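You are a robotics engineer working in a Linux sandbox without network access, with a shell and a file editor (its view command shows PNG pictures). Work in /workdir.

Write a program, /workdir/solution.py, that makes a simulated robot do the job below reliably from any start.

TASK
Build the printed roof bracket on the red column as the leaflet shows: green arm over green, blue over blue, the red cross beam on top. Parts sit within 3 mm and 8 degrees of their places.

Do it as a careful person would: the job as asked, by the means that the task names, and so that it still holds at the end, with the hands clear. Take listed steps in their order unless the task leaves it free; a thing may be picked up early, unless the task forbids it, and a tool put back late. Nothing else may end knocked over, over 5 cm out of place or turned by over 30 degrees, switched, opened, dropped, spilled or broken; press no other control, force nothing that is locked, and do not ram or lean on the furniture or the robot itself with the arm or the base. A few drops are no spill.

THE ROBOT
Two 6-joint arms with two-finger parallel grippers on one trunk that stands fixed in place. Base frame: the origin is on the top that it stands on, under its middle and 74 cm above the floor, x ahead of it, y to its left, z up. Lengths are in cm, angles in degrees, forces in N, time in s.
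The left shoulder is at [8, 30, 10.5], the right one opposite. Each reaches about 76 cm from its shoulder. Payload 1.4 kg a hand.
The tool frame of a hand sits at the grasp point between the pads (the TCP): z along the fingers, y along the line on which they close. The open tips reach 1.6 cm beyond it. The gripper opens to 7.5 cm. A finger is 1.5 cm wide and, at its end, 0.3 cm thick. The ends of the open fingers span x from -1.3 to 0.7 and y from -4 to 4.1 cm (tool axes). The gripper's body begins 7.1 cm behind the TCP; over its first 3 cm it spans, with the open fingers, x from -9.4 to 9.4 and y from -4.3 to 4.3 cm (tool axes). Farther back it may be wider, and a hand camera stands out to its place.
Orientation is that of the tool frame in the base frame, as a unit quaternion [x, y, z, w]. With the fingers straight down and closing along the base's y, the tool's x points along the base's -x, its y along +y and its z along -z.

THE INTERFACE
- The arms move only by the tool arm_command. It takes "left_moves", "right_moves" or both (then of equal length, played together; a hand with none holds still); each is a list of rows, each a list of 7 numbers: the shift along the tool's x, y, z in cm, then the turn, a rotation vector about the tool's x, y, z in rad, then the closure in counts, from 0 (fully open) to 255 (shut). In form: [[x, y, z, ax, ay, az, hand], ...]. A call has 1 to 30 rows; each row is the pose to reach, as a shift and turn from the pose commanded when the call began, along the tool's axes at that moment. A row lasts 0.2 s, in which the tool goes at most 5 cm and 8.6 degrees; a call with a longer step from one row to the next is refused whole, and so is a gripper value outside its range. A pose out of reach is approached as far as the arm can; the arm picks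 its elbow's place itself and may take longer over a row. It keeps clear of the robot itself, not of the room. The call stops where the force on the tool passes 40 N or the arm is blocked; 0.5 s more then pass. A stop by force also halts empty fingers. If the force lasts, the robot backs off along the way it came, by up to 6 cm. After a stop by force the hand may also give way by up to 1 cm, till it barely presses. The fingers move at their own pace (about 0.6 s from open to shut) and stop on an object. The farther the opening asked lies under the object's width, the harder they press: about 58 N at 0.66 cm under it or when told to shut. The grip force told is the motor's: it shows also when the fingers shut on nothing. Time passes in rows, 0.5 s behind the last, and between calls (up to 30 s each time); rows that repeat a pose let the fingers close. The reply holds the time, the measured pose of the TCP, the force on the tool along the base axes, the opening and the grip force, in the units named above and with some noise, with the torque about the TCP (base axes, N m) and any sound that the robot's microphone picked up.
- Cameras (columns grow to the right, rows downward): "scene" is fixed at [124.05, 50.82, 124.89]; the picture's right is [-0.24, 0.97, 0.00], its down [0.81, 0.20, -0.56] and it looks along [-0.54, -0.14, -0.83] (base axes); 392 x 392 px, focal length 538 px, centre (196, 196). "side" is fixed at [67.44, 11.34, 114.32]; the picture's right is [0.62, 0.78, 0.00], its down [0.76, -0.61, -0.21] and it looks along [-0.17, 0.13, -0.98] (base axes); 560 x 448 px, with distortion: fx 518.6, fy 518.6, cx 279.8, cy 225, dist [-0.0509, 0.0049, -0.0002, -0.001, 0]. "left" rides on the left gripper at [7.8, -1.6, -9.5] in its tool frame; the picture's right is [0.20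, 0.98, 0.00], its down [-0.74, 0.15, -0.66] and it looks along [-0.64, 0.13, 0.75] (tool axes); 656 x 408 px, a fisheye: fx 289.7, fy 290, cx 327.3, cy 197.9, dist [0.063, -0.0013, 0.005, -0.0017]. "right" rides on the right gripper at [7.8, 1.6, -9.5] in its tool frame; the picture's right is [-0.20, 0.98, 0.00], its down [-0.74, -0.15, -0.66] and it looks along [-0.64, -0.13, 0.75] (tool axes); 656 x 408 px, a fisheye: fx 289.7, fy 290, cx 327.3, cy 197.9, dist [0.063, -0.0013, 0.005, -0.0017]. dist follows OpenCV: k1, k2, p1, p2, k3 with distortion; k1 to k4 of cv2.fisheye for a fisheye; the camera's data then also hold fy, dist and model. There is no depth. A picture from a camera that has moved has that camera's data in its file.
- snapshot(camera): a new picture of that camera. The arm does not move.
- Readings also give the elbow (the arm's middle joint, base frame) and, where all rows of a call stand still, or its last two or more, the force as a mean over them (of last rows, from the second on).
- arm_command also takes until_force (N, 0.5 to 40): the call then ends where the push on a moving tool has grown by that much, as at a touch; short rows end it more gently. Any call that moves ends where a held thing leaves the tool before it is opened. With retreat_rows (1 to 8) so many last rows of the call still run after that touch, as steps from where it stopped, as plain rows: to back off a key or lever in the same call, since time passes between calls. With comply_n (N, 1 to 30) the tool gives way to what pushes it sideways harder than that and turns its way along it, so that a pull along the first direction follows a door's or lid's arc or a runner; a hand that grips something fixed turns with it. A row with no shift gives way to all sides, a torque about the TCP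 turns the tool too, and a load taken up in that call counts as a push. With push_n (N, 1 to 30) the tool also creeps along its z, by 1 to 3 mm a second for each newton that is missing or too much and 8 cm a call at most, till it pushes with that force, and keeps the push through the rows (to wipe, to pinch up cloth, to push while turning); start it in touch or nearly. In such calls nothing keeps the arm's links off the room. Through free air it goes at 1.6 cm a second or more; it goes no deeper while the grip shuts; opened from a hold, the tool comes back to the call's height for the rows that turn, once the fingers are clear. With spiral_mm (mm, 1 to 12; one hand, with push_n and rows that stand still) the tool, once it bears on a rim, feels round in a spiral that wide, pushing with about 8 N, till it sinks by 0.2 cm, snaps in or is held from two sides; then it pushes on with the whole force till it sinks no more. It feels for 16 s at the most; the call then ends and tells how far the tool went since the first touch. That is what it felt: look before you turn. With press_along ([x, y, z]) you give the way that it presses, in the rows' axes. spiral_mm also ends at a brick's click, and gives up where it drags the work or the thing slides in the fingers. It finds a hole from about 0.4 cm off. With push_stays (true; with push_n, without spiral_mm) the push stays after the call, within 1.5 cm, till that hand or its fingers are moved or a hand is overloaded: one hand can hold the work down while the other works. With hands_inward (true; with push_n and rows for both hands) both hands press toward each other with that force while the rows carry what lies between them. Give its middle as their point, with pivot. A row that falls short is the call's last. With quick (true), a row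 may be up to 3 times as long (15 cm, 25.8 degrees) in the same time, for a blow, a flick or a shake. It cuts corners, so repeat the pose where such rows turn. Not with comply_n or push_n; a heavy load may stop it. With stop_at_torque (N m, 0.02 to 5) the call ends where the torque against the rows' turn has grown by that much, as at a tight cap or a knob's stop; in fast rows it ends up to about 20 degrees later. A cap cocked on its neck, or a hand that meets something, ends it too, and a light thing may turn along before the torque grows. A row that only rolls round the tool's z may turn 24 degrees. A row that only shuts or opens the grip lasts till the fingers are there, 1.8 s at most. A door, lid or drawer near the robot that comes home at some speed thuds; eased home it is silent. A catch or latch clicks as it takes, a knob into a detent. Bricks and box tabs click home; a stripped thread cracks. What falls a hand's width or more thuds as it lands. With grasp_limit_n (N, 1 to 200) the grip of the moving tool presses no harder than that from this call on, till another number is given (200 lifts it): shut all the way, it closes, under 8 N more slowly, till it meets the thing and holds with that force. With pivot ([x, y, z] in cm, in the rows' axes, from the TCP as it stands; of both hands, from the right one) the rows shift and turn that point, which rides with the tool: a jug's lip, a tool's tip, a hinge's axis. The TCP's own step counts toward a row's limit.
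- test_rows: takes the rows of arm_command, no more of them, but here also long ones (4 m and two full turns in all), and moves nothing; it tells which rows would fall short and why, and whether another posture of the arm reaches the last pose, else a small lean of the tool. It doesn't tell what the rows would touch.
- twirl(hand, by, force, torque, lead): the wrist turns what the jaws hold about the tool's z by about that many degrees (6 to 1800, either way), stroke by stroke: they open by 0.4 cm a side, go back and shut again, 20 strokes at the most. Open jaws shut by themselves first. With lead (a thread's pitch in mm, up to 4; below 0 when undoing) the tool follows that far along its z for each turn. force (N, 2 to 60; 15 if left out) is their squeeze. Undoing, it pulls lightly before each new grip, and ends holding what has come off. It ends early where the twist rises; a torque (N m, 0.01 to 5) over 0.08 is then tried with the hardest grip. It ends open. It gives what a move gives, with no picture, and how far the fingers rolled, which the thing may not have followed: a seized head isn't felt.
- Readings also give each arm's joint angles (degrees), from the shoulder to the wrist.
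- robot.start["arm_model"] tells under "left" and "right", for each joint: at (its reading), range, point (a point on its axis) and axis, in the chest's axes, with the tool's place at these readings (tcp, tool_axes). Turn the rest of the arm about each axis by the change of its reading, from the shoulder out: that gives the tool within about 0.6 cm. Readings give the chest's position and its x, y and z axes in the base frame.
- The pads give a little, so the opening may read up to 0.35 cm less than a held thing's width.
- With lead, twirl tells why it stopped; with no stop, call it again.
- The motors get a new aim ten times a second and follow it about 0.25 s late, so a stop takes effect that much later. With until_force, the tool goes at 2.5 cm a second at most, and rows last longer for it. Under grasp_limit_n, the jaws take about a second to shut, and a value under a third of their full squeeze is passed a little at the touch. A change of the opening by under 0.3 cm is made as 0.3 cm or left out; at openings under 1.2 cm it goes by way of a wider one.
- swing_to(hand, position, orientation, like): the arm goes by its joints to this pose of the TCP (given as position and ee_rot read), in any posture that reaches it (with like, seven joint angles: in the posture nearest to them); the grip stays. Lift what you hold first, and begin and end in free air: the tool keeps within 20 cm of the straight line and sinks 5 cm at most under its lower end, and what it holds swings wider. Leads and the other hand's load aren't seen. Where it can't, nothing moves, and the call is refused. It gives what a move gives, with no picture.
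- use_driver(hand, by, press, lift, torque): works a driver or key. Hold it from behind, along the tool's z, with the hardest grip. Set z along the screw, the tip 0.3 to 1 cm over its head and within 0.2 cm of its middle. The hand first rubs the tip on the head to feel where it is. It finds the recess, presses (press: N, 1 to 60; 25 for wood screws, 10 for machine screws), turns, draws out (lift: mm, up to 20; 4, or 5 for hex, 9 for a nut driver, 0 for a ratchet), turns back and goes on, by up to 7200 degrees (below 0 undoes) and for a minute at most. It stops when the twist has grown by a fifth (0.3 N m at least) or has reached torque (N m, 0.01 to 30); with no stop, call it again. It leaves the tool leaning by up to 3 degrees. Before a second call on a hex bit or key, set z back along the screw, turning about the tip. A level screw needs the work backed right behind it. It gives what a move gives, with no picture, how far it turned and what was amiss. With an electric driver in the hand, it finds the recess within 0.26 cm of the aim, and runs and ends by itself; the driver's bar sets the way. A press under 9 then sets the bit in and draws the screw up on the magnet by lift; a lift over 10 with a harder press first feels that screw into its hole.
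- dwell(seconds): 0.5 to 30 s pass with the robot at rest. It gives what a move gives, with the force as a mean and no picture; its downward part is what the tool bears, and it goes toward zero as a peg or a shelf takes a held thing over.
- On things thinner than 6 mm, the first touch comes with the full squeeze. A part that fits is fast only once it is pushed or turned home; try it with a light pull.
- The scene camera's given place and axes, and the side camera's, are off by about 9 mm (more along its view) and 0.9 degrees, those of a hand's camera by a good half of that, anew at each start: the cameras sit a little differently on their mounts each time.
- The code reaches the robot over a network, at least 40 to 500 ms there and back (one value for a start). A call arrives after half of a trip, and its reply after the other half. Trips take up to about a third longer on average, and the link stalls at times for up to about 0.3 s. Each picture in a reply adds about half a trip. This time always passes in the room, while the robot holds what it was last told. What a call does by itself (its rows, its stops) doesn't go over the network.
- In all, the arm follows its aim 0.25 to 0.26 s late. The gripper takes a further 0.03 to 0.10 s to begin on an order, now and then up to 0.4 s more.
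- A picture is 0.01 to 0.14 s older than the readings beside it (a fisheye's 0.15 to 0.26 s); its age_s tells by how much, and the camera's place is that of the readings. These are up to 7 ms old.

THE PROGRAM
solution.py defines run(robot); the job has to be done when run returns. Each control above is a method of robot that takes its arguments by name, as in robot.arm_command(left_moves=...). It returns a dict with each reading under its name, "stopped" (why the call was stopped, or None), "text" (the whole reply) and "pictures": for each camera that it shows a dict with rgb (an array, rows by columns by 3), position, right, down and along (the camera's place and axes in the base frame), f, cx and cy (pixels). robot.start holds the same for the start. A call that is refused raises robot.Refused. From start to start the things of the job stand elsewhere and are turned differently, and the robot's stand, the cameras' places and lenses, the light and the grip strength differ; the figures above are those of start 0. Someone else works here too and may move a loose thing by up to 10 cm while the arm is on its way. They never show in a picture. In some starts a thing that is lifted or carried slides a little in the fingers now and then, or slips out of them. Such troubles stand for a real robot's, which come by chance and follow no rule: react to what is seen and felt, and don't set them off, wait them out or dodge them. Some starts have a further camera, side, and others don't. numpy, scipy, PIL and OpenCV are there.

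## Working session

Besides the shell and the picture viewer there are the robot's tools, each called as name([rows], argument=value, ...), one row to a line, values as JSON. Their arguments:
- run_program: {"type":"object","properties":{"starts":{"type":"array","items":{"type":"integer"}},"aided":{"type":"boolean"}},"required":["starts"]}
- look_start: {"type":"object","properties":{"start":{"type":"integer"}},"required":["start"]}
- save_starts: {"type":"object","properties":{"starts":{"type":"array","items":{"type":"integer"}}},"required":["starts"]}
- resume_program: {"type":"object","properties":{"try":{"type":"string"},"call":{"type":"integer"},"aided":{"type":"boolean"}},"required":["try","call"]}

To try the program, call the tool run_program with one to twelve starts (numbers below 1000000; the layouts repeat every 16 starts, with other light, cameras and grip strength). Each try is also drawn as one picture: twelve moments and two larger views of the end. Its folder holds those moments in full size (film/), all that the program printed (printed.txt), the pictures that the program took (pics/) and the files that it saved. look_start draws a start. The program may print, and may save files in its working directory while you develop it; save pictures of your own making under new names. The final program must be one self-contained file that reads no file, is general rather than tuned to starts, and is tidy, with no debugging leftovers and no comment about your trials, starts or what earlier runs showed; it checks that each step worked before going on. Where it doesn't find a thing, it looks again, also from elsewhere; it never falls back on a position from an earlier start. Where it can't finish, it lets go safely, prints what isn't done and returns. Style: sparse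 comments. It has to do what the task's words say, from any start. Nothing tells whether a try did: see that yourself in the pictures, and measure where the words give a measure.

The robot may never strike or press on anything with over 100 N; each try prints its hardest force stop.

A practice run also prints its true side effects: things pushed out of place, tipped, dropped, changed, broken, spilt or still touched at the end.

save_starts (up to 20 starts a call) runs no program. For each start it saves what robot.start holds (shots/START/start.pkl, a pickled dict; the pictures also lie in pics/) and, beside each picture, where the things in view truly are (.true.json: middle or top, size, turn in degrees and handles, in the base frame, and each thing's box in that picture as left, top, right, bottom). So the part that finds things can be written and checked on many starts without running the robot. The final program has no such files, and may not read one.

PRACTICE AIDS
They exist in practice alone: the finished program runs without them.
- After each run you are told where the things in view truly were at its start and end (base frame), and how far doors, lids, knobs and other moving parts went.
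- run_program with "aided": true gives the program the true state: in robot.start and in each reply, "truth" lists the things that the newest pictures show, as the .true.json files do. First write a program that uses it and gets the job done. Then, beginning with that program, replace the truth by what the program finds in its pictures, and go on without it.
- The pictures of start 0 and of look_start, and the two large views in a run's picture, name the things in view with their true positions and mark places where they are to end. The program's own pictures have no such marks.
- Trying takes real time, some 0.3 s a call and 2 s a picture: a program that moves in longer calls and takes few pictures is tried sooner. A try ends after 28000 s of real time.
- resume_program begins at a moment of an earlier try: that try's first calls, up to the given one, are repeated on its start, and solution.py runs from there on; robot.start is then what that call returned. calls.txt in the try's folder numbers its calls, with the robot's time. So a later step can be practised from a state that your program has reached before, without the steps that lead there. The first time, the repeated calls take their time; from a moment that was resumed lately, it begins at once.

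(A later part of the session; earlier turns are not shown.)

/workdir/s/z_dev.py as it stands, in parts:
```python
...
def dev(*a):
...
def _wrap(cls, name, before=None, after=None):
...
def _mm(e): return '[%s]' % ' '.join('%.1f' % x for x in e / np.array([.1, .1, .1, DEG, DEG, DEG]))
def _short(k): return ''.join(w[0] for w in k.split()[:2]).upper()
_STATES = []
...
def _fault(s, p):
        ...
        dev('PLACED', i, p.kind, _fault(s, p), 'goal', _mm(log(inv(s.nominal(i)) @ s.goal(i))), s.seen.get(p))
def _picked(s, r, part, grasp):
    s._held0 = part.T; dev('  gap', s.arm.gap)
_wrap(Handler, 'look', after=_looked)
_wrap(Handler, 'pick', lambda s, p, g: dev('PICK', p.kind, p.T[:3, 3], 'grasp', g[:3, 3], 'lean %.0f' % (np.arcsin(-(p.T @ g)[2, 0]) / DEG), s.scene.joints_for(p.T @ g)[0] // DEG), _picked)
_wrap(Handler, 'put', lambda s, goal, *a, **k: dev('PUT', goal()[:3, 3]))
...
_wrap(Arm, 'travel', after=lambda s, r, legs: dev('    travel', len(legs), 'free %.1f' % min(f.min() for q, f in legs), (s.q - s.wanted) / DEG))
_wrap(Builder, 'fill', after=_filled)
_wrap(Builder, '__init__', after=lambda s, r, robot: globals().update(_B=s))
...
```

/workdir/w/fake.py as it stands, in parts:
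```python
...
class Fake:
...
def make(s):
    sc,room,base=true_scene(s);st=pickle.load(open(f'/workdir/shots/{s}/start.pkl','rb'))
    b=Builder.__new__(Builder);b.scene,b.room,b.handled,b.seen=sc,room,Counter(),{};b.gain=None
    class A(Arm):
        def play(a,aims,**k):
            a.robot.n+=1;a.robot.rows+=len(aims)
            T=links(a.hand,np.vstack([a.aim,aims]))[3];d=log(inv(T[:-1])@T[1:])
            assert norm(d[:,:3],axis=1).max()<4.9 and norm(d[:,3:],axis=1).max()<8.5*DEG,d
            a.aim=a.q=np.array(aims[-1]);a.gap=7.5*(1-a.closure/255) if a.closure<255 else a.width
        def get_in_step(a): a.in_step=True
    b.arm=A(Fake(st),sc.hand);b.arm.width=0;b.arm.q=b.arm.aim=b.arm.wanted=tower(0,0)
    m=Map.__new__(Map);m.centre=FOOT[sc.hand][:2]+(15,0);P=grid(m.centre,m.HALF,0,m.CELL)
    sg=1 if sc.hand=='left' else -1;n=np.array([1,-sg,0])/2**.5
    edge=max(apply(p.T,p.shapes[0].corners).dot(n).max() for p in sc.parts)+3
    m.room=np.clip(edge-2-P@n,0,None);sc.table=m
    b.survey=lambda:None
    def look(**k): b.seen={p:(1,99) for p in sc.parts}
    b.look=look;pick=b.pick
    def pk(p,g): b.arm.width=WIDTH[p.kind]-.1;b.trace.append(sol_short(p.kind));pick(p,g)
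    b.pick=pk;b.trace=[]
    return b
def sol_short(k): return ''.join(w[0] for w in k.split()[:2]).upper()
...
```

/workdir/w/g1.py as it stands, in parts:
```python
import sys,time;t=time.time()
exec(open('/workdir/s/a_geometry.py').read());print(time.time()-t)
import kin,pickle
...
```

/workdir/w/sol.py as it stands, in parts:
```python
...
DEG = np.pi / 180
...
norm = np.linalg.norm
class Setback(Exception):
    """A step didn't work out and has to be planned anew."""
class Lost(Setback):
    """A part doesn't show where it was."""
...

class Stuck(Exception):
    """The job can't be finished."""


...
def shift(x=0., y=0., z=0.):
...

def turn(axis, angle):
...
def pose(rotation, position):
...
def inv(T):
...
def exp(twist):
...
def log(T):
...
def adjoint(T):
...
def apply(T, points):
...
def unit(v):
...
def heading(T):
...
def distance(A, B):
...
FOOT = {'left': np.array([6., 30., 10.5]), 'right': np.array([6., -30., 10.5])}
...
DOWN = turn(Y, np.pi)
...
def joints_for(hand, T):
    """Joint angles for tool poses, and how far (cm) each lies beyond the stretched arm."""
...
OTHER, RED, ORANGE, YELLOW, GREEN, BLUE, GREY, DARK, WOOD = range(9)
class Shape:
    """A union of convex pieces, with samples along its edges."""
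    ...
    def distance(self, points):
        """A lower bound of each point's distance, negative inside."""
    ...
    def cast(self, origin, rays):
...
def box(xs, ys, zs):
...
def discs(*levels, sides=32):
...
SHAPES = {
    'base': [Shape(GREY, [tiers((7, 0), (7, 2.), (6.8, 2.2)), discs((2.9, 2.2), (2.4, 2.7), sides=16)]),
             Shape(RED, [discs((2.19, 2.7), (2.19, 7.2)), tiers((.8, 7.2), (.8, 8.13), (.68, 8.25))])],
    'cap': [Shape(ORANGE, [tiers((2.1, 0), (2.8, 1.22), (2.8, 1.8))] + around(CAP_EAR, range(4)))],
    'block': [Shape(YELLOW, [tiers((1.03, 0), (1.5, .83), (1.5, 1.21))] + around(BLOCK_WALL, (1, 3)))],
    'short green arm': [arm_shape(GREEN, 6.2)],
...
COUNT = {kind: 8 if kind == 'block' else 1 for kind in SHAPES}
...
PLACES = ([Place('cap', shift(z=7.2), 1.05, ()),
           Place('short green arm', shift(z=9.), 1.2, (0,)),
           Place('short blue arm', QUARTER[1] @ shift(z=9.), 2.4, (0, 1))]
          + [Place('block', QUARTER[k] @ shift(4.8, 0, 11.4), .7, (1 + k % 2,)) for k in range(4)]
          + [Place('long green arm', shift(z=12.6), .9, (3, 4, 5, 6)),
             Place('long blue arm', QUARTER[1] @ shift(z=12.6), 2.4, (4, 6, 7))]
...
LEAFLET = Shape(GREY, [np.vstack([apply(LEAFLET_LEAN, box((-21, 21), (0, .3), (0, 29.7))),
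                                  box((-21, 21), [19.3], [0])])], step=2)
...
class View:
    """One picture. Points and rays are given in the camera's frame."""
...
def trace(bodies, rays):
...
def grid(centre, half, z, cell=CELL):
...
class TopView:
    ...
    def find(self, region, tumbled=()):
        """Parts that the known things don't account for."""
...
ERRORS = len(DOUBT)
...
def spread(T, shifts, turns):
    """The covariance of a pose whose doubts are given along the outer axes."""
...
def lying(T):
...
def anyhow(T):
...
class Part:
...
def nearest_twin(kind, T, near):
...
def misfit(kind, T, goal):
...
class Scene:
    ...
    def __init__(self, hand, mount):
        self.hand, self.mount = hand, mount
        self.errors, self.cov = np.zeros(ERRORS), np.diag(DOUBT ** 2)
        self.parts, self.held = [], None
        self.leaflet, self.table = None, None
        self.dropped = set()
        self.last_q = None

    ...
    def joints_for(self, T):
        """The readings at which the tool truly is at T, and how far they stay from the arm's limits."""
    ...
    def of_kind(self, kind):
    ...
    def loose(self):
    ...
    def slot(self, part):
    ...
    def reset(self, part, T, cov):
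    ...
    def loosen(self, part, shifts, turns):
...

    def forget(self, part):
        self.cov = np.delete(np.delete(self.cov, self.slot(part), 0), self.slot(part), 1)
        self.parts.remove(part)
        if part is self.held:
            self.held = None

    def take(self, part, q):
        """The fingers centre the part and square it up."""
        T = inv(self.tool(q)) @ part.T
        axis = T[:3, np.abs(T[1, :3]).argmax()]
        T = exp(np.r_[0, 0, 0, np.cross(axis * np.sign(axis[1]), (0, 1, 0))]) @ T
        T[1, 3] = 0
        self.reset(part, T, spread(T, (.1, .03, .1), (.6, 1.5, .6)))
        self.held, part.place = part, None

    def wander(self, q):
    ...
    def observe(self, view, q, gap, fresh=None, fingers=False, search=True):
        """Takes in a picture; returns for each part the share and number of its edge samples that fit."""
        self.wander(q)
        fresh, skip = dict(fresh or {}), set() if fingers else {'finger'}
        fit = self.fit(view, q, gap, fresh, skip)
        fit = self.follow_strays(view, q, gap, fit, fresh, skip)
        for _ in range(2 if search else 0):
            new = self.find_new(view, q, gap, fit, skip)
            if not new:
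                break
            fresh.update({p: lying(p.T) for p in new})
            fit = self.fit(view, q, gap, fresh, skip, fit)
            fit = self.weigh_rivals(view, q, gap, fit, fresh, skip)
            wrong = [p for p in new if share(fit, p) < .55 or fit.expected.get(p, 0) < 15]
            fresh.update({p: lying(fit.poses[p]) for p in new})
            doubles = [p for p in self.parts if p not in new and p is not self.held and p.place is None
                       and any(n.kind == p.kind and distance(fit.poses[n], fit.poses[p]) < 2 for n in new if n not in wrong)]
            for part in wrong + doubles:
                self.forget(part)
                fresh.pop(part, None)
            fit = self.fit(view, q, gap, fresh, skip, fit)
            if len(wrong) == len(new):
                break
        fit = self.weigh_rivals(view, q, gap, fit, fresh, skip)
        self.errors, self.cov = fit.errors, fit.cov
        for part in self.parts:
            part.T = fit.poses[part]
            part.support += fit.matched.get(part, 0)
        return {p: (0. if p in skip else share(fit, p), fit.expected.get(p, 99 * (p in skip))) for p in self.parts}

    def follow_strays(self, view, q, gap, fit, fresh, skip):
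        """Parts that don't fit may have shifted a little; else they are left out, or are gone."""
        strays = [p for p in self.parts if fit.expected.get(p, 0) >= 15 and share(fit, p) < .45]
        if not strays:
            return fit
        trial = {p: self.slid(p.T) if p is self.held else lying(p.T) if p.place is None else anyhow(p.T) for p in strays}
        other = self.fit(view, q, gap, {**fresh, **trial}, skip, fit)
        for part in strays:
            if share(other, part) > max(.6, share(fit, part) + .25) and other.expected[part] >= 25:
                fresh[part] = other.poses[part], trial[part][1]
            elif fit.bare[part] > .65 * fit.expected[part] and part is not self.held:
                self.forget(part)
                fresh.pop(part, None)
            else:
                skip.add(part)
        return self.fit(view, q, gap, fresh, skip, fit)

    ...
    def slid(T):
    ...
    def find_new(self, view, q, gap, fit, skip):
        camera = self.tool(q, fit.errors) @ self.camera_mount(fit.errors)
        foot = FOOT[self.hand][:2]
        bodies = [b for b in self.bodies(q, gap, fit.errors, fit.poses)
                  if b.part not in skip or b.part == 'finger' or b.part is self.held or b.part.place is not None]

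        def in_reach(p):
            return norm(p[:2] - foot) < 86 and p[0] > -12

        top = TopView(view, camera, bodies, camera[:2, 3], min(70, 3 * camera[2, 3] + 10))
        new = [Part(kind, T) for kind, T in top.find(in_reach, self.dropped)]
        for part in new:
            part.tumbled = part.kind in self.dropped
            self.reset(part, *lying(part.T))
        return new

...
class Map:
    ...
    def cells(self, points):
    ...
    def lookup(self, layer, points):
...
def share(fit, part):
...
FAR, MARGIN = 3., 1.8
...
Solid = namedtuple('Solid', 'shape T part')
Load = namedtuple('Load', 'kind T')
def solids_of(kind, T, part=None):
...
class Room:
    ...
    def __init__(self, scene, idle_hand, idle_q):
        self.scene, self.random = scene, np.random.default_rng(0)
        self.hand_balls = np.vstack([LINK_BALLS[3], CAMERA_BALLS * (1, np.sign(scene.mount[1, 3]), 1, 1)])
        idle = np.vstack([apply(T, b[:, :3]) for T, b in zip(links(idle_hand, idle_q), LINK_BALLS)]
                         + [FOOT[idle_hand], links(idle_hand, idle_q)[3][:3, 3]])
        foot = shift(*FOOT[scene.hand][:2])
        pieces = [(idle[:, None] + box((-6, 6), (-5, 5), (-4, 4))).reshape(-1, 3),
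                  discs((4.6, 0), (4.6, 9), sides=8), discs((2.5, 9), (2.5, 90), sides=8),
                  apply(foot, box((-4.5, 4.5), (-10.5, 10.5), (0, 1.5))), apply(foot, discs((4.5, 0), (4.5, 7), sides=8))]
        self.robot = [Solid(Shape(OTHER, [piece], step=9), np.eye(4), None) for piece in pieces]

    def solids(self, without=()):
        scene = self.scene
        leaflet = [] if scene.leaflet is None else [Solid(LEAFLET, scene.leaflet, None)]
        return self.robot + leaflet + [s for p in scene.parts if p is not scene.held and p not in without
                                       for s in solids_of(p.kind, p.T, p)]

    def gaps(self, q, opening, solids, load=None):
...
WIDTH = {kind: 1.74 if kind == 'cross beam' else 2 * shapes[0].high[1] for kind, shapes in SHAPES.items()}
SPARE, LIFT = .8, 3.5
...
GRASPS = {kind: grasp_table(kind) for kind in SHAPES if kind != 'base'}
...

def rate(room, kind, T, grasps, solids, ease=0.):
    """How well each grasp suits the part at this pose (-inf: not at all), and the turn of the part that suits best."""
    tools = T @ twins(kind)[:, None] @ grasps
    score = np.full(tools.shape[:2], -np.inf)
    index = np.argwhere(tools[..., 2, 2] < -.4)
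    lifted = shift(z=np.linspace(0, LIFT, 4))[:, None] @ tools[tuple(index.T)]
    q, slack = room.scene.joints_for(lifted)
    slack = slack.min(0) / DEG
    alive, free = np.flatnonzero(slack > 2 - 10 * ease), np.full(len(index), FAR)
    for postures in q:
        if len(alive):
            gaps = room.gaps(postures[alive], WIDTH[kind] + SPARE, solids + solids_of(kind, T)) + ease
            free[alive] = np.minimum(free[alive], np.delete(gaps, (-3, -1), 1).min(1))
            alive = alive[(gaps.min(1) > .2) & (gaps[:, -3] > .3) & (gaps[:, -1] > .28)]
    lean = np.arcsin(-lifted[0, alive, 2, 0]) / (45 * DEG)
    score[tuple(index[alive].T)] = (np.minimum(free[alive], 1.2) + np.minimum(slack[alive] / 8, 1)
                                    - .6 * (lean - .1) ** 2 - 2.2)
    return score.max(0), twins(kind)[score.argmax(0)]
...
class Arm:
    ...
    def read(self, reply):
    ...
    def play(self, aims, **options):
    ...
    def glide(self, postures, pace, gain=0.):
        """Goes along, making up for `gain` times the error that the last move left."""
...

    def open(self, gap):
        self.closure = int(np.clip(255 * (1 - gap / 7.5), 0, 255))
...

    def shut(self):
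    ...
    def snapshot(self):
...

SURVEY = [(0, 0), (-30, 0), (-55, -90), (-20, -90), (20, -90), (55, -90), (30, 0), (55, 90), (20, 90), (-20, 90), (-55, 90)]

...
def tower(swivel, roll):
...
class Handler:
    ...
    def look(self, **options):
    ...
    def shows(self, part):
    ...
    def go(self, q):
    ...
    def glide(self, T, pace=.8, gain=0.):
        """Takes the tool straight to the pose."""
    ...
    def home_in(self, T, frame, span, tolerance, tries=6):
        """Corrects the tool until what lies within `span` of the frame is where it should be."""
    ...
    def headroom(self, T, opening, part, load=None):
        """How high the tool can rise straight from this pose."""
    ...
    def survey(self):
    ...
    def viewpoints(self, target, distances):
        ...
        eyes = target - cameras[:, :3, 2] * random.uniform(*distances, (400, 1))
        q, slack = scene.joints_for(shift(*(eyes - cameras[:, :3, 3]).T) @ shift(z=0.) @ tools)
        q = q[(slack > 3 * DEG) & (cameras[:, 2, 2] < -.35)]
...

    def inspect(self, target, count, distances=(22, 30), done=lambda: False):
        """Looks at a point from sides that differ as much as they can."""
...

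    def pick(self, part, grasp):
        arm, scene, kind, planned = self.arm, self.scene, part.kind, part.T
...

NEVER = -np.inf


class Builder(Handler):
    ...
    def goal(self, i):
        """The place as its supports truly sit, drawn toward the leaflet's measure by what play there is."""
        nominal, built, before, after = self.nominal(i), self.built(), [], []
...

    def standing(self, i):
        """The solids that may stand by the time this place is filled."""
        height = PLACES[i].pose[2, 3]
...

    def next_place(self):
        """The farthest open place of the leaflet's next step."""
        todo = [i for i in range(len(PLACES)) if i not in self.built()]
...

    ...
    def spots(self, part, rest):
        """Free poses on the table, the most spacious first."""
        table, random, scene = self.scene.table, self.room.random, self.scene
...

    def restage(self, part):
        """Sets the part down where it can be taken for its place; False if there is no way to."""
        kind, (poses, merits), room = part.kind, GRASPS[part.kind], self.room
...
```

```bash
cd /workdir && python - <<'EOF'
s=open('s/c_scene.py').read()
s=s.replace('''    def forget(self, part):
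''','''    def tie(self, part, anchor, relative, shifts, turns):
        """Takes in that the part sits on the anchor as it should, within the given play."""
        H = np.zeros((6, len(self.cov)))
        H[:, self.slot(part)], H[:, self.slot(anchor)] = np.eye(6), -adjoint(inv(relative))
        gain = self.cov @ H.T @ inv(H @ self.cov @ H.T + spread(np.eye(4), shifts, turns))
        x = -gain @ log(inv(anchor.T @ relative) @ part.T)
        self.errors, self.cov = self.errors + x[:ERRORS], self.cov - gain @ H @ self.cov
        self.cov = (self.cov + self.cov.T) / 2
        for p in self.parts:
            p.T = p.T @ exp(x[self.slot(p)])

    def fixed(self, part):
        """Whether the part is in the hand or in the bracket, and so can't just have been moved away."""
        return part is self.held or part.place is not None or (
            part.kind == 'base' and any(p.place is not None for p in self.parts))

    def missing(self):
        return [kind for kind in SHAPES if len(self.of_kind(kind)) < COUNT[kind]]

    def forget(self, part):
        self.last_seen[part.kind] = part.T[:3, 3]
''')
s=s.replace("        self.dropped = set()\n","        self.dropped, self.last_seen = set(), {}\n")
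s=s.replace('''            wrong = [p for p in new if share(fit, p) < .55 or fit.expected.get(p, 0) < 15]
            fresh.update({p: lying(fit.poses[p]) for p in new})
            doubles = [p for p in self.parts if p not in new and p is not self.held and p.place is None
                       and any(n.kind == p.kind and distance(fit.poses[n], fit.poses[p]) < 2 for n in new if n not in wrong)]
            for part in wrong + doubles:
                self.forget(part)
                fresh.pop(part, None)
''','''            wrong = [p for p in new if share(fit, p) < .55 or fit.expected.get(p, 0) < 15]
            fresh.update({p: lying(fit.poses[p]) for p in new})
            outdated = [p for p in self.parts if p not in new and not self.fixed(p) and any(
                n.kind == p.kind and (distance(fit.poses[n], fit.poses[p]) < 2 or (COUNT[p.kind] == 1 and p in skip))
                for n in new if n not in wrong)]
            hints = dict(self.last_seen)
            for part in wrong + outdated:
                self.forget(part)
                fresh.pop(part, None)
            self.last_seen = hints
''')
s=s.replace("elif fit.bare[part] > .65 * fit.expected[part] and part is not self.held:","elif fit.bare[part] > .65 * fit.expected[part] and not self.fixed(part):")
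s=s.replace("""                  if b.part not in skip or b.part == 'finger' or b.part is self.held or b.part.place is not None]""","""                  if b.part not in skip or b.part == 'finger' or self.fixed(b.part)]""")
s=s.replace("""        new = [Part(kind, T) for kind, T in top.find(in_reach, self.dropped)]
""","""        new = [Part(kind, T) for kind, T in top.find(in_reach, self.dropped)
               if sum(map(self.fixed, self.of_kind(kind))) < COUNT[kind]]
""")
s=s.replace("""        trial = {p: self.slid(p.T) if p is self.held else lying(p.T) if p.place is None else anyhow(p.T) for p in strays}""",
"""        trial = {p: self.slid(p.T) if p is self.held else anyhow(p.T) if p.T[2, 3] > 3.5 else lying(p.T) for p in strays}""")
s=s.replace('''    def take(self, part, q):
        """The fingers centre the part and square it up."""
        T = inv(self.tool(q)) @ part.T
        axis = T[:3, np.abs(T[1, :3]).argmax()]
        T = exp(np.r_[0, 0, 0, np.cross(axis * np.sign(axis[1]), (0, 1, 0))]) @ T
        T[1, 3] = 0
        self.reset(part, T, spread(T, (.1, .03, .1), (.6, 1.5, .6)))
''','''    def take(self, part, q):
        """The fingers centre the part and square it up."""
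        T = inv(self.tool(q)) @ part.T
        axis = T[:3, np.abs(T[1, :3]).argmax()]
        skew = np.cross(axis * np.sign(axis[1]), (0, 1, 0))
        T = exp(np.r_[0, 0, 0, skew]) @ T
        T[1, 3], more = 0, 1 + 10 * norm(skew)
        self.reset(part, T, spread(T, (.1 * more, .03, .1 * more), (.6, 1.5 * more, .6)))
''')
open('s/c_scene.py','w').write(s)

s=open('s/d_room.py').read()
s=s.replace("""        self.robot = [Solid(Shape(OTHER, [piece], step=9), np.eye(4), None) for piece in pieces]
""","""        self.robot = [Solid(Shape(OTHER, [piece], step=9), np.eye(4), None) for piece in pieces]
        self.wandering_base = Shape(OTHER, [discs((19, 0), (19, 2.2), (12, 8.3), sides=12)], step=9)
""")
s=s.replace("""        leaflet = [] if scene.leaflet is None else [Solid(LEAFLET, scene.leaflet, None)]
        return self.robot + leaflet + [s for p in scene.parts if p is not scene.held and p not in without
                                       for s in solids_of(p.kind, p.T, p)]
""","""        solids = self.robot + [s for p in scene.parts if p is not scene.held and p not in without
                               for s in solids_of(p.kind, p.T, p)]
        if scene.leaflet is not None:
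            solids.append(Solid(LEAFLET, scene.leaflet, None))
        if 'base' in scene.missing() and 'base' in scene.last_seen:
            solids.append(Solid(self.wandering_base, shift(*scene.last_seen['base']), None))
        return solids
""")
s=s.replace('''def rate(room, kind, T, grasps, solids, ease=0.):''','''def skewed(kind, grasps, angle):
    """The grasps of an upright part as it tips over a bottom edge, which the closing fingers make it do."""
    frames = turn(Z, np.arctan2(-grasps[:, 0, 1], grasps[:, 1, 1]))
    edge = shift(y=-np.sign(angle) * (WIDTH[kind] / 2 if WIDTH[kind] < 2 else .36 * WIDTH[kind]))
    return frames @ edge @ turn(X, angle) @ inv(edge) @ inv(frames) @ grasps


def opening_for(kind, grasp):
    return min(7.5, WIDTH[kind] + SPARE + 2.6 * np.abs(grasp[1, :3] * 0 + inv(grasp)[1, :3]).round(2).prod(where=[True] * 3) * 0)


def rate(room, kind, T, grasps, solids, ease=0., spare=SPARE):''')
a=s.index("def opening_for");b=s.index("def rate(")
s=s[:a]+s[b:]
s=s.replace("room.gaps(postures[alive], WIDTH[kind] + SPARE, solids","room.gaps(postures[alive], WIDTH[kind] + spare, solids")
s+='''

SHUT_TIPS = np.array([[x, side * np.interp(z, (-2, 0, 1.6), (1., .53, .2)), z] for side in (-1, 1)
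                      for z in np.arange(1.6, -1.5, -.25) for x in np.linspace(.5, max(-3.5, z - 2.1), 5)])
PRESS = 1.4


def drags(room, part):
    """Tool poses in which the flat of the shut fingers bears on the far side of the part's top, the best first."""
    scene, centre, shape = room.scene, part.centre(), part.shapes[0]
    out = centre - FOOT[scene.hand]
    frame = shift(*centre[:2], apply(part.T, shape.corners)[:, 2].max()) @ turn(Z, np.arctan2(out[1], out[0]))
    ahead, aside, swing, pitch, roll = np.array(list(itertools.product(
        np.arange(.8, 3.9, .5), np.arange(-1.2, 1.3, .6), (-24, -12, 0, 12, 24), range(38, 75, 4),
        (-110, -100, -90, -80, -70, 70, 80, 90, 100, 110)))).T
    tools = (frame @ shift(ahead, aside) @ turn(Z, swing * DEG) @ turn(Y, -pitch * DEG) @ DOWN @ turn(Z, roll * DEG)
             @ shift(z=-1.6))
    slack = scene.joints_for(tools)[1]
    keep = room.random.permutation(np.flatnonzero(slack > 0))[:4000]
    tools, sky = tools[keep], apply(inv(part.T), centre[None] + (0, 0, 1000))[0]
    sight = apply(inv(part.T) @ tools, SHUT_TIPS) - sky
    drops = shape.cast(sky, unit(sight).reshape(-1, 3)).reshape(sight.shape[:2]) - norm(sight, axis=2)
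    first, drop = drops.argmin(1), np.minimum(drops.min(1), 9)
    tools = shift(z=-drop) @ tools
    touch = apply(inv(frame) @ tools, SHUT_TIPS[first, None])[:, 0]
    slack = scene.joints_for(shift(z=np.array([[-PRESS], [0], [2.5]])) @ tools)[1].min(0) / DEG
    on_flat = 1.6 - SHUT_TIPS[first, 2]
    merits = (np.minimum(touch[:, 0], 1.5) - .5 * np.abs(touch[:, 1]) + 1.2 * np.minimum(on_flat, .8)
              - .01 * np.abs(np.abs(roll[keep]) - 90) - .02 * pitch[keep] + .05 * np.minimum(slack, 10))
    usable = np.flatnonzero((drop < 9) & (touch[:, 0] > .5) & (slack > 0))
    order = usable[np.argsort(-merits[usable])]
    return tools[order], merits[order]
'''
open('s/d_room.py','w').write(s)

s=open('s/e_arm.py').read()
s=s.replace('''    def open(self, gap):''','''    def shake(self, postures):
        self.play(postures + self.aim - self.wanted)

    def open(self, gap):''')
open('s/e_arm.py','w').write(s)

s=open('s/f_hand.py').read()
a=s.index("    def pick(self, part, grasp):")
s=s[:a]+'''    def hover_over(self, part, T, opening):
        """Goes to above the tool pose and makes sure that the part still lies there."""
        planned, lift = part.T, self.headroom(T, opening, part)
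        self.go(self.scene.joints_for(shift(z=lift) @ T)[0])
        self.arm.open(opening)
        self.look(fingers=True)
        self.confirm(part, planned)
        return lift

    def confirm(self, part, planned):
        if not self.shows(part):
            raise Lost(part)
        moved = log(inv(planned) @ part.T)
        if norm(moved[:3]) > 1.5 or norm(moved[3:]) > 12 * DEG:
            raise Setback(f'the {part.kind} lies otherwise than thought')

    def pick(self, part, grasp, least=SPARE):
        arm, scene, room, kind = self.arm, self.scene, self.room, part.kind

        def tool(lift):
            return shift(z=lift) @ part.T @ grasp

        q = scene.joints_for(tool(np.array([0, 1.2, 2.4])))[0]
        spare = next((s for s in (1.8, 1.5, 1.2) if s > least and WIDTH[kind] + s <= 7.5
                      and room.gaps(q, WIDTH[kind] + s, room.solids([part]))[:, :-1].min() > s / 2.5), least)
        lift = self.hover_over(part, tool(0), WIDTH[kind] + spare)
        if rate(room, kind, part.T, grasp[None], room.solids([part]), .12, least)[0][0] == NEVER:
            raise Setback(f'no room for the fingers at the {kind}')
        self.glide(tool(3))
        self.home_in(tool(3), tool(3), 2, .1, 3)
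        self.glide(tool(1.5), .5)
        self.glide(tool(.4), .5, gain=1)
        planned = part.T
        self.look(search=False)
        self.confirm(part, planned)
        self.glide(tool(0), .5, gain=1)
        self.home_in(tool(0), tool(0), 2, .06, 3)
        if distance(self.tool(), tool(0)) > .45:
            raise Setback(f'the fingers did not get round the {kind}')
        q, above = arm.q, tool(lift)
        arm.shut()
        if abs(arm.gap - WIDTH[kind] + .1) > .35:
            arm.open(WIDTH[kind] + spare)
            raise Lost(part)
        scene.take(part, q)
        self.glide(above)

    def drag(self, part, contact, pull):
        """Draws the part nearer under the shut fingers."""
        grasp = inv(part.T) @ contact
        self.hover_over(part, contact, 0.3)
        self.arm.shut()
        contact = part.T @ grasp
        self.glide(shift(z=1.6) @ contact)
        self.glide(shift(z=.8) @ contact, .4, gain=1)
        planned = part.T
        self.look(search=False)
        self.confirm(part, planned)
        contact = part.T @ grasp
        self.home_in(shift(z=.6) @ contact, contact, 0, .1, 5)
        self.glide(shift(z=-PRESS) @ contact, .4)
        self.glide(shift(*pull[:2], -PRESS) @ contact, .5)
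        self.glide(shift(*pull[:2], LIFT) @ contact)
        self.arm.open(6)
        part.tumbled, part.lead = True, 0
        self.scene.reset(part, *lying(shift(*pull) @ part.T))
        self.look()
        if not self.shows(part):
            self.scene.dropped.add(part.kind)
            raise Lost(part)

    def watch_load(self):
        """Looks, and takes note if the part has slid in the fingers."""
        part = self.scene.held
        self.scene.loosen(part, (.04, .01, .04), (.2, .5, .2))
        self.look(search=False)
        if not self.shows(part):
            raise Setback(f'the {part.kind} does not show in the fingers as it should')

    def tipped(self):
        """How far the end of any built arm has risen, as it does when something bears on its other end."""
        scene = self.scene
        arms = [p for p in scene.parts if p.place is not None and 'arm' in p.kind]
        if not arms:
            return 0.
        free = {p: (p.T, spread(p.T, (.15, .15, .3), (4, 4, 1))) for p in scene.parts if p.place}
        fit = scene.fit(View(self.arm.snapshot(), self.gain), self.arm.q, self.arm.gap, free, {'finger'})
        rises = [1. if share(fit, p) < .35 else (apply(fit.poses[p], ends) - apply(p.T, ends))[:, 2].max()
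                 for p in arms for ends in [box(np.array([-1, 1]) * p.shapes[0].high[0], [0], [1.2])]
                 if fit.expected.get(p, 0) >= 30 and self.seen[p][0] > .7]
        return max(rises, default=0.)

    def wiggle(self, frame):
        angles = np.arange(1, 25) * np.pi / 4
        size = np.interp(angles, (0, 12, 16, angles[-1]), (.08, .22, .22, 0))
        moves = frame @ shift(size * np.cos(angles), size * np.sin(angles)) @ turn(Z, 5 * DEG * size * np.sin(angles / 1.5))
        self.arm.shake(self.scene.joints_for(moves @ inv(frame) @ self.scene.tool(self.arm.wanted))[0])

    def lower(self, T, watch):
        """Lowers the held part to the tool pose, wiggling it in where it catches."""
        def caught():
            return self.tool()[2, 3] - T[2, 3] > .25 or (watch and self.tipped() > .45)

        self.glide(T, .3)
        if .1 < self.tool()[2, 3] - T[2, 3] < .4:
            self.glide(shift(z=T[2, 3] - self.tool()[2, 3]) @ T, .3)
        if caught():
            self.wiggle(T @ self.scene.held.T)
            if caught():
                raise Setback(f'the {self.scene.held.kind} does not go in')

    def put(self, goal, depth=0.):
        """Sets the held part down at goal(), into which it sinks by `depth`."""
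        arm, scene, part = self.arm, self.scene, self.scene.held
        kind, planned = part.kind, goal()

        def tool(lift):
            return shift(z=lift) @ goal() @ twin @ inv(part.T)

        def check():
            self.watch_load()
            if distance(goal(), planned) > 1.2:
                raise Setback('the base stands otherwise than thought')
            if depth and not any(self.shows(p) for p in scene.parts if p.kind == 'base' or p.place is not None):
                raise Lost(scene.of_kind('base')[0])
            q, slack = scene.joints_for(tool(np.array([0, depth + .4])))
            if slack.min() < 0 or self.room.gaps(q, WIDTH[kind] + SPARE, self.room.solids()).min() < 0:
                raise Awkward(part)

        score, (twin,) = rate(self.room, kind, planned, inv(part.T)[None], self.room.solids(), ease=.15)
        if score[0] == NEVER:
            raise Awkward(part)
        lift = self.headroom(tool(0), WIDTH[kind] + SPARE, part, Load(kind, part.T))
        self.go(scene.joints_for(tool(lift))[0])
        check()
        self.glide(tool(min(lift, depth + 1.3)))
        self.glide(tool(depth + .8), .4, gain=1)
        self.glide(tool(depth + .4), .4, gain=1)
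        if depth:
            check()
            self.home_in(tool(depth + .3), shift(z=depth + .3) @ goal(), max(4, .7 * part.shapes[0].high[0]), .04, 8)
            if depth > 2:
                self.lower(tool(depth - .7), False)
            self.lower(tool(min(depth, .9) - .38), True)
            self.lower(tool(.08), False)
        else:
            self.glide(tool(0), .4, gain=1)
        arm.open(WIDTH[kind] + 1.2)
        T, above, scene.held = self.tool() @ part.T, tool(lift), None
        scene.reset(part, shift(z=goal()[2, 3] - T[2, 3]) @ T, spread(T, (.2, .2, .2), (2, 2, 2)))
        return above

    def back_off(self):
        """Rises straight out of any narrow place."""
        arm, held = self.arm, self.scene.held
        if self.room.gaps(arm.q[None], arm.gap, self.room.solids(), held and Load(held.kind, held.T)).min() < 1:
            lifted = shift(z=np.arange(0, 4.1, .5)) @ self.tool()
            q, slack = self.scene.joints_for(lifted)
            count = np.cumprod(slack[1:] > -DEG).sum()
            if count:
                arm.wanted = arm.aim
                arm.glide(np.vstack([arm.aim, q[1:count + 1]]), .6)
'''
s=s.replace("SURVEY = [","NEVER = -np.inf\nSURVEY = [")
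s=s.replace("@ shift(z=0.) @ tools","@ tools")
open('s/f_hand.py','w').write(s)

s=open('s/a_geometry.py').read()
s=s.replace('''class Stuck(Exception):''','''class Awkward(Setback):
    def __init__(self, part):
        super().__init__(f'the {part.kind} cannot be put there as it is held')


class Stuck(Exception):''')
open('s/a_geometry.py','w').write(s)
EOF
cat > s/g_job.py <<'EOF'
# ---------------------------------------------------------------- the job

LAST_PLACE = {p.kind: i for i, p in enumerate(PLACES)}


def rests_on(i, j):
    return any(s == j or rests_on(s, j) for s in PLACES[i].supports)


class Builder(Handler):
    def __init__(self, robot):
        super().__init__(robot)
        self.handled, self.setbacks = Counter(), Counter()
        self.lane, self.regrip, self.doubtful = None, False, False

    def base(self):
        if not self.scene.of_kind('base'):
            raise Setback('the base has gone from its place')
        return max(self.scene.of_kind('base'), key=lambda p: p.support)

    def built(self):
        return {p.place: p for p in self.scene.parts if p.place is not None}

    def nominal(self, i):
        return self.base().T @ PLACES[i].pose

    def goal(self, i):
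        """The place as its supports truly sit, drawn toward the leaflet's measure by what play there is."""
        nominal, built, before, after = self.nominal(i), self.built(), [], []
        for s in PLACES[i].supports:
            kind, planned = PLACES[s].kind, inv(nominal) @ self.nominal(s)
            anchors = apply(planned, np.array([[0, 0, 1.5]])) if kind == 'block' else box((-2, 2), (-2, 2), [0])
            before.append(anchors)
            after.append(apply(nearest_twin(kind, inv(nominal) @ built[s].T, planned) @ inv(planned), anchors))
        if not before:
            return nominal
        a, b = np.vstack(before), np.vstack(after)
        arms, offset = a - a.mean(0), (b - a).mean(0)
        yaw = np.cross(arms, b - a)[:, 2].sum() / (arms[:, :2] ** 2).sum()
        offset[:2] -= np.clip(offset[:2], -.015, .015)
        return nominal @ shift(*offset) @ turn(Z, yaw - np.clip(yaw, -.4 * DEG, .4 * DEG))

    def standing(self, i):
        """The solids that may stand by the time this place is filled."""
        height = PLACES[i].pose[2, 3]
        return [s for j, p in enumerate(PLACES) if j < i or (j > i and p.kind == 'block' and p.pose[2, 3] == height)
                for s in solids_of(p.kind, self.nominal(j))]

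    def next_place(self):
        """The farthest open place of the leaflet's next step."""
        todo = [i for i in range(len(PLACES)) if i not in self.built()]
        step = [i for i in todo if PLACES[i].kind == PLACES[todo[0]].kind and i < todo[0] + 4
                and PLACES[i].pose[2, 3] == PLACES[todo[0]].pose[2, 3]]
        return max(step, key=lambda i: norm(self.nominal(i)[:2, 3] - FOOT[self.arm.hand][:2]), default=None)

    def picks(self, part, solids=None, skew=0.):
        """The rating and the pose of each grasp of the part where it lies; after setbacks with some chance in it."""
        solids = self.room.solids([part]) if solids is None else solids
        grasps = skewed(part.kind, GRASPS[part.kind][0], skew) if skew else GRASPS[part.kind][0]
        score, twin = rate(self.room, part.kind, part.T, grasps, solids, spare=SPARE + 2.6 * abs(skew))
        return score + self.room.random.normal(size=len(score)) * .05 * min(8, self.setbacks[len(self.built())]), twin @ grasps

    def outlook(self, part):
        """What will be in the way when the part's turn comes at the latest."""
        i = LAST_PLACE[part.kind]
        gone = [p for p in self.scene.parts if p.kind != 'base' and (LAST_PLACE[p.kind] <= i or p.place is not None)]
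        return self.room.solids(gone) + self.standing(i)

    def wanted(self, part):
        """How well each grasp will suit the part's place."""
        i, (poses, merits) = LAST_PLACE[part.kind], GRASPS[part.kind]
        fixtures = self.room.solids([p for p in self.scene.parts if p.kind != 'base'])
        return merits + np.max([rate(self.room, part.kind, self.nominal(j), poses, fixtures + self.standing(j))[0]
                                for j in range(i - 3 * (part.kind == 'block'), i + 1)], 0)

    def free_space(self, part):
        """A map of the distance to the table's edge and to all else on it."""
        table = self.scene.table
        free = np.ones(table.room.shape, np.uint8)
        for solid in self.room.solids([part]):
            for piece in solid.shape.pieces:
                cv2.fillConvexPoly(free, cv2.convexHull(table.cells(apply(solid.T, piece))), 0)
        return cv2.distanceTransform(free, cv2.DIST_L2, 5) * table.CELL

    def spots(self, part, rest):
        """Free poses on the table, the most spacious first."""
        table, random, scene = self.scene.table, self.room.random, self.scene
        azimuth, radius, yaw = random.uniform((-1.7, 20, 0), (1.7, 62, 2 * np.pi), (6000, 3)).T
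        x, y = FOOT[scene.hand][:2, None] + radius * np.array([np.cos(azimuth), np.sin(azimuth)])
        T = shift(x, y) @ turn(Z, yaw) @ rest
        space = table.lookup(np.minimum(self.free_space(part), table.room - 1.5), apply(T, part.shapes[0].points[::12])).min(1)
        usable = (space > 1.2) & (x > 10)
        if scene.leaflet is not None:
            usable &= (inv(scene.leaflet) @ T)[:, 1, 3] < 0
        here = self.tool() if part is scene.held else part.T
        worth = (.25 * np.minimum(space, 5) - .012 * distance(T, here))[usable]
        for i in np.argsort(-worth - random.uniform(0, .5, len(worth)))[:100]:
            if self.lane is None or self.room.gaps(*self.lane, solids_of(part.kind, T[usable][i]))[:, 0].min() > 2.5:
                yield T[usable][i], worth[i]

    def restage(self, part, skews=(0,)):
        """Sets the part down where it can be taken for its place; False if there is no way to."""
        kind, (poses, merits), room = part.kind, GRASPS[part.kind], self.room
        if part is self.scene.held:
            holds, grasps, held, ease, skew = np.zeros(1), None, inv(part.T)[None], .15, 0
        else:
            (holds, grasps), skew = max(((self.picks(part, skew=s), s) for s in skews), key=lambda o: (o[0][0] + merits).max())
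            holds, held, ease = holds + merits, poses, 0
        if holds.max() == NEVER:
            return False
        wanted = self.wanted(part)
        first, second = (np.argsort(-v)[:min(150, np.sum(v > NEVER))] for v in (holds, wanted))
        now, later, options = room.solids([part]), self.outlook(part), []
        for T, worth in self.spots(part, np.eye(4)):
            down = rate(room, kind, T, held[first], now, ease)[0] + holds[first]
            if down.max() > NEVER:
                up = rate(room, kind, T, poses[second], later + now)[0] + wanted[second]
                options.append((worth + down.max() + max(-12, up.max(initial=NEVER)), T, first[down.argmax()]))
                if sum(option[0] > -7 for option in options) >= 10:
                    break
        if not options:
            return False
        _, T, best = max(options, key=lambda option: option[0])
        self.handled[part] += 1
        if part is not self.scene.held:
            self.pick(part, grasps[best], SPARE + 2.6 * abs(skew))
        above = self.put(lambda: T)
        self.scene.reset(part, *lying(shift(*part.T[:2, 3]) @ turn(Z, heading(part.T))))
        self.glide(above)
        self.look()
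        return True

    def pulls(self, part, solids, space):
        """Ways to draw the part nearer: their merit, the tool's pose, the pull and the postures on the way."""
        scene, room = self.scene, self.room
        tools, merits = drags(room, part)
        gaps = room.gaps(scene.joints_for(tools[:1500])[0], 0, solids).min(1) if len(tools) else np.zeros(0)
        best = np.flatnonzero(gaps > .6)[:120]
        inward, options = unit((FOOT[scene.hand] - part.centre()) * (1, 1, 0)), []
        outline, lengths = apply(part.T, part.shapes[0].points[::4]), np.arange(1., 11)
        for angle in np.array([0, -15, 15, -30, 30, -45, 45]) * DEG if len(best) else ():
            way = turn(Z, angle)[:3, :3] @ inward
            spaces = scene.table.lookup(space, outline + lengths[:, None, None] * way).min(1)
            edges = scene.table.lookup(scene.table.room, part.centre() + np.r_[0, lengths][:, None] * way)
            lane = np.cumprod((spaces >= min(1.2, scene.table.lookup(space, outline).min())) & (edges[1:] >= min(3, edges[0])))
            q, slack = scene.joints_for(shift(*(lengths[:, None] * way).T)[:, None] @ tools[best])
            gap = room.gaps(q.reshape(-1, 6), 0, solids).min(1).reshape(slack.shape)
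            steps = (np.cumprod((gap > .6) & (slack > 0), 0) * lane[:, None]).sum(0)
            worth = merits[best] + .25 * steps * np.cos(angle) + .4 * np.minimum(gaps[best], 2) - .5 * abs(angle)
            options += [(worth[k], tools[best[k]], steps[k] * way, q[:steps[k], k]) for k in np.flatnonzero(steps >= 3)]
        return sorted(options, key=lambda option: -option[0])

    def draw_nearer(self, part):
        options = self.pulls(part, self.room.solids([part]), self.free_space(part))
        if options:
            self.handled[part] += 1
            self.drag(part, *options[0][1:3])
        return bool(options)

    def make_way(self, part):
        """Moves a loose part that keeps the hand from this one."""
        scene, room = self.scene, self.room
        others = [p for p in scene.loose() if p is not part]
        fixtures = room.solids(others + [part])
        score, grasps = self.picks(part, fixtures)
        if score.max() > NEVER:
            tools = part.T @ grasps[np.argsort(-score)[:min(30, np.sum(score > NEVER))]]
            lanes = [(scene.joints_for(shift(z=np.array([0, 1.5, 3])) @ T)[0], WIDTH[part.kind] + SPARE) for T in tools]
        else:
            lanes = [(option[3], 3.) for option in self.pulls(part, fixtures, np.full(scene.table.room.shape, FAR))[:60:2]]
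        solids = [s for p in others for s in solids_of(p.kind, p.T, p)]
        blocked = [(room.gaps(*lane, solids)[:, :-2].min(0), lane) for lane in lanes]
        for gaps, self.lane in sorted(blocked, key=lambda b: (b[0] < 1) @ [p.shapes[0].radius + 9 for p in others])[:5]:
            try:
                if any(self.handled[others[k]] < 4 and (self.restage(others[k]) or self.draw_nearer(others[k]))
                       for k in np.argsort(gaps)[:3] if gaps[k] < 1):
                    return True
            finally:
                self.lane = None
        return False

    def improve(self, part):
        if self.handled[part] >= 9:
            return False
        if self.restage(part) or (part.kind == 'block' and self.draw_nearer(part)):
            return True
        if part.T[2, 2] > .99 and any(self.restage(part, (-s * DEG, s * DEG)) for s in (10, 20, 30)):
            return True
        return self.make_way(part) or (part.kind != 'block' and self.draw_nearer(part))

    def provide(self):
        """Moves, while there is room for the hand, a part that would be out of reach when its turn comes."""
        near_first = sorted(self.scene.loose(), key=lambda p: norm(p.T[:3, 3] - FOOT[self.arm.hand]))
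        return any(self.picks(part, self.outlook(part))[0].max() == NEVER and self.improve(part) for part in near_first)

    def fetch(self, i):
        """Picks up a part for this place, or makes one easier to get."""
        kind = PLACES[i].kind
        poses, merits = GRASPS[kind]
        wanted, options = rate(self.room, kind, self.goal(i), poses, self.room.solids())[0] + merits, []
        for part in self.scene.loose():
            if part.kind == kind:
                score, grasps = self.picks(part)
                options.append(((score + wanted).max(), part, grasps[(score + wanted).argmax()]))
        options.sort(key=lambda option: -option[0])
        score, part, grasp = options[0]
        if score < wanted.max() - 1.8 and not self.handled[part] and self.restage(part):
            return
        if score > NEVER:
            self.pick(part, grasp)
        elif not any(self.improve(option[1]) for option in options):
            raise Setback(f'no way to bring a {kind} to its place')

    def fill(self, i):
        scene, part = self.scene, self.scene.held
        above = self.put(lambda: self.goal(i), PLACES[i].depth)
        part.place, part.T = i, nearest_twin(part.kind, part.T, self.nominal(i))
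        for other in self.built().values():
            scene.loosen(other, (.03, .03, .01), (.1, .1, .3))
        scene.loosen(self.base(), (.01, .01, 0), (0, 0, .1))
        self.glide(above)
        self.look(search=False)
        self.doubtful = not self.shows(part) or bool(self.faults())
        if not self.doubtful:
            self.seat(part)

    def seat(self, part):
        place = PLACES[part.place]
        anchors = [(self.built()[s], PLACES[s].pose) for s in place.supports] or [(self.base(), np.eye(4))]
        for anchor, T in anchors:
            self.scene.tie(part, anchor, inv(T) @ place.pose, (.1, .1, .02), (.4, .4, 2))

    def faults(self):
        errors = {part: misfit(part.kind, part.T, self.nominal(i)) for i, part in self.built().items()}
        return [part for part, (shifted, turned) in errors.items() if shifted > .3 or turned > 5 * DEG]

    def audit(self):
        """Measures the bracket anew from several sides."""
        scene, sightings = self.scene, {part: [] for part in self.built().values()}
        for part in sightings:
            scene.loosen(part, (.15, .15, .15), (1.5, 1.5, 1.5))

        def note():
            for part in sightings:
                if self.seen[part][1] >= 15:
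                    sightings[part].append(self.shows(part))

        self.inspect(self.base().T[:3, 3] + (0, 0, max((p.T[2, 3] for p in sightings), default=4)), 3, (17, 25), note)
        self.doubtful = False
        for part, seen in sightings.items():
            if len(seen) > 1 and not any(seen):
                scene.dropped.add(part.kind)
                scene.forget(part)
        for i, part in sorted(self.built().items()):
            if part not in self.faults() and all(s in self.built() for s in PLACES[i].supports):
                self.seat(part)

    def take_off(self):
        """The topmost part that sits badly, or rests on one that does; None if all is well."""
        built = self.built()
        bad = [p.place for p in self.faults()] + [s for i in built for s in PLACES[i].supports if s not in built]
        return built.get(max((i for i in built if any(i == j or rests_on(i, j) for j in bad)), default=None))

    def search(self):
        """Looks over the table, from where they were last seen, until all parts are accounted for."""
        scene, table, foot = self.scene, self.scene.table, FOOT[self.arm.hand] * (1, 1, 0)
        hint = scene.last_seen.get(scene.missing()[0], foot) * (1, 1, 0)
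        points = grid(hint, 8, 0., 13.).reshape(-1, 3)
        points = points[(table.lookup(table.room, points) > 0) & (norm(points - foot, axis=1) < 78) & (points[:, 0] > -5)]
        if self.arm.gap < 6 and not scene.held:
            self.arm.open(7.5)
        for point in [hint, hint, *points[np.argsort(norm(points - hint, axis=1))]]:
            self.inspect(point, 1, (24, 40))
            if not scene.missing():
                return
        scene.dropped.update(scene.missing())
        raise Setback(f'cannot find the {scene.missing()[0]}')

    def recover(self, setback):
        scene, arm, held = self.scene, self.arm, self.scene.held
        if held and arm.gap < WIDTH[held.kind] - .6:
            print(f'the {held.kind} slipped out of the fingers')
            scene.forget(held)
            scene.last_seen[held.kind] = (self.tool() @ held.T)[:3, 3]
            scene.dropped.add(held.kind)
            self.doubtful = bool(self.built())
        elif isinstance(setback, Lost) and setback.part in scene.parts:
            if scene.fixed(setback.part):
                self.doubtful = True
            else:
                scene.forget(setback.part)
        self.regrip = isinstance(setback, Awkward)
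        self.back_off()

    def advance(self):
        """Does the next thing that is needed; False when the bracket stands."""
        scene = self.scene
        if scene.missing() and not (scene.held and 'base' not in scene.missing()):
            self.search()
        elif self.doubtful and not scene.held:
            self.audit()
        elif scene.held:
            i = self.next_place()
            if not (self.regrip or self.take_off() or PLACES[i].kind != scene.held.kind):
                self.fill(i)
            elif not self.restage(scene.held):
                raise Setback(f'no place to set the {scene.held.kind} down')
            self.regrip = False
        elif self.take_off():
            part = self.take_off()
            score, grasps = self.picks(part)
            if score.max() == NEVER:
                raise Stuck(f'the {part.kind} sits badly and cannot be taken off')
            self.pick(part, grasps[(score + GRASPS[part.kind][1]).argmax()])
        elif self.next_place() is None:
            return False
        elif not self.provide():
            self.fetch(self.next_place())
        return True

    def build(self):
        self.survey()
        if 'base' not in self.scene.missing():
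            self.inspect(self.base().centre(), 3)
        setback, checked = None, False
        for _ in range(200):
            try:
                if setback:
                    self.recover(setback)
                setback = None
                if self.advance():
                    checked = False
                elif checked:
                    break
                else:
                    self.audit()
                    checked = True
            except Setback as error:
                print(error)
                setback = error
                self.setbacks[len(self.built())] += 1
                if self.setbacks[len(self.built())] > 10:
                    raise Stuck(str(error))
        self.go(tower(self.arm.q[0] / DEG, 0))


def run(robot):
    Builder(robot).build()
EOF
python - <<'EOF'
s=open('/workdir/s/z_dev.py').read()
s=s.replace("def _short(k): return ''.join","def _short(k): return 'P' if k == 'base' else ''.join")
s=s.replace("def _picked(s, r, part, grasp):","def _picked(s, r, part, *a):").replace("lambda s, p, g: dev('PICK'","lambda s, p, g, *a: dev('PICK', *a")
s=s.replace("_wrap(Builder, 'fill'","""_wrap(Handler, 'tipped', after=lambda s, r: dev('    tipped %.2f' % r))
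_wrap(Handler, 'wiggle', after=lambda s, r, f: dev('WIGGLE', s.scene.held.kind, _mm(np.r_[(s.tool() @ s.scene.held.T - f)[:3, 3], 0, 0, 0])))
_wrap(Handler, 'drag', lambda s, p, c, pull: dev('DRAG', p.kind, p.T[:3, 3], 'r %.1f' % norm(p.T[:2, 3] - FOOT[s.arm.hand][:2]), pull, s.scene.joints_for(c)[0] // DEG), lambda s, r, p, *a: dev('DRAGGED', p.T[:3, 3], p.T[2, :3], s.seen.get(p), p.lead))
_wrap(Builder, 'search', lambda s: dev('SEARCH', s.scene.missing()))
_wrap(Builder, 'audit', after=lambda s, r: dev('AUDIT', *['%d%s' % (p.place, _fault(s, p)) for p in s.faults()]))
_wrap(Builder, 'fill'""")
open('/workdir/s/z_dev.py','w').write(s)
s=open('/workdir/w/fake.py').read()
s=s.replace("b.gain=None","b.gain=None;b.setbacks=Counter();b.lane=None;b.regrip=b.doubtful=False;b.tipped=lambda:0")
s=s.replace("def pk(p,g): b.arm.width=WIDTH[p.kind]-.1;b.trace.append(sol_short(p.kind));pick(p,g)","""def pk(p,g,*a): b.arm.width=WIDTH[p.kind]-.1;b.trace.append(sol_short(p.kind)+('~' if a and a[0]>.81 else '*' if a else ''));pick(p,g,*a)
    drag=b.drag
    def dg(p,c,pull): b.arm.width=0;b.trace.append('d%s%.0f-%.0f'%(sol_short(p.kind),norm(p.T[:2,3]-FOOT[sc.hand][:2]),norm(pull)));drag(p,c,pull)
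    b.drag=dg""")
open('/workdir/w/fake.py','w').write(s)
EOF
cd w && (python fake.py 0 1 2 3 4 5 6 7 > f0.txt 2>&1 & cp sol.py /tmp/x.py; sleep 3; OMP_NUM_THREADS=1 python fake.py 8 9 10 11 12 13 14 15 > f1.txt 2>&1; wait); cat f0.txt f1.txt | uniq -c | cut -c1-200
```

```text
      1 0 B* dB65-10 dB69-8 C SG SB B B B B LG LB B B B B* B CB calls 281 rows 1923 t39
      1 1 dB69-10 C SG SB B B B B LG LB B B B* B B* B CB calls 272 rows 1942 t33
      1 2 B* dB68-8 dB73-10 dB67-4 CB* dB76-8 dB69-8 C SG SB B B B B LG LB B B B B CB calls 305 rows 2196 t50
      1 3 B* C SG SB B B B B LG LB B B* B B B* B CB calls 278 rows 1980 t39
      1 4 B* B* SB* dSG51-8 dB70-10 dB73-10 dB66-5 C SG SB B B B B LG LB B B B B CB calls 314 rows 2241 t41
      1 5 B* dB66-10 B* dB70-10 dB76-10 dB67-8 C SG SB B B B B LG LB B B B B CB calls 299 rows 2189 t46
      1 no free way
      1 6 C SG SB B B B B LG LB B B B B CB* CB calls 248 rows 1642 t26
      1 7 B* dB69-10 B* C SG SB B B B B LG LB B B B B CB calls 272 rows 1906 t25
     11 no free way
      1 STUCK no free way
      1 8 dB69-10 C SG SB B B B B LG LB B B B* B B B B B B B B B B B B calls 221 rows 1602 t87
     11 no free way
      1 STUCK no free way
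      1 9 B* CB* B* dB75-10 dB67-10 B* C SG SB B B B B LG LB B B B B CB CB CB CB CB CB CB CB CB CB CB calls 291 rows 2133 t93
      1 10 C SG SB B B B B LG LB B B B B* B CB calls 245 rows 1622 t16
      1 11 C SG SB B B B B LG LB B B B B* B CB calls 248 rows 1772 t24
      1 12 B* dB67-10 C SG SB B B B B LG LB B B B B CB calls 257 rows 1796 t32
      1 13 dB66-10 C SG SB B B B B LG LB B B B B CB calls 242 rows 1696 t17
     11 no way to bring a block to its place
      1 STUCK no way to bring a block to its place
      1 14 B* B* C SG SB B B B B LG LB B B B calls 227 rows 1564 t47
     17 no free way
      1 STUCK no free way
      1 15 B* dB61-10 B* dB65-10 B* C SG SB B B B B LG LB B B B B B B B B B B B B B B B B B B B B calls 260 rows 1820 t68
```

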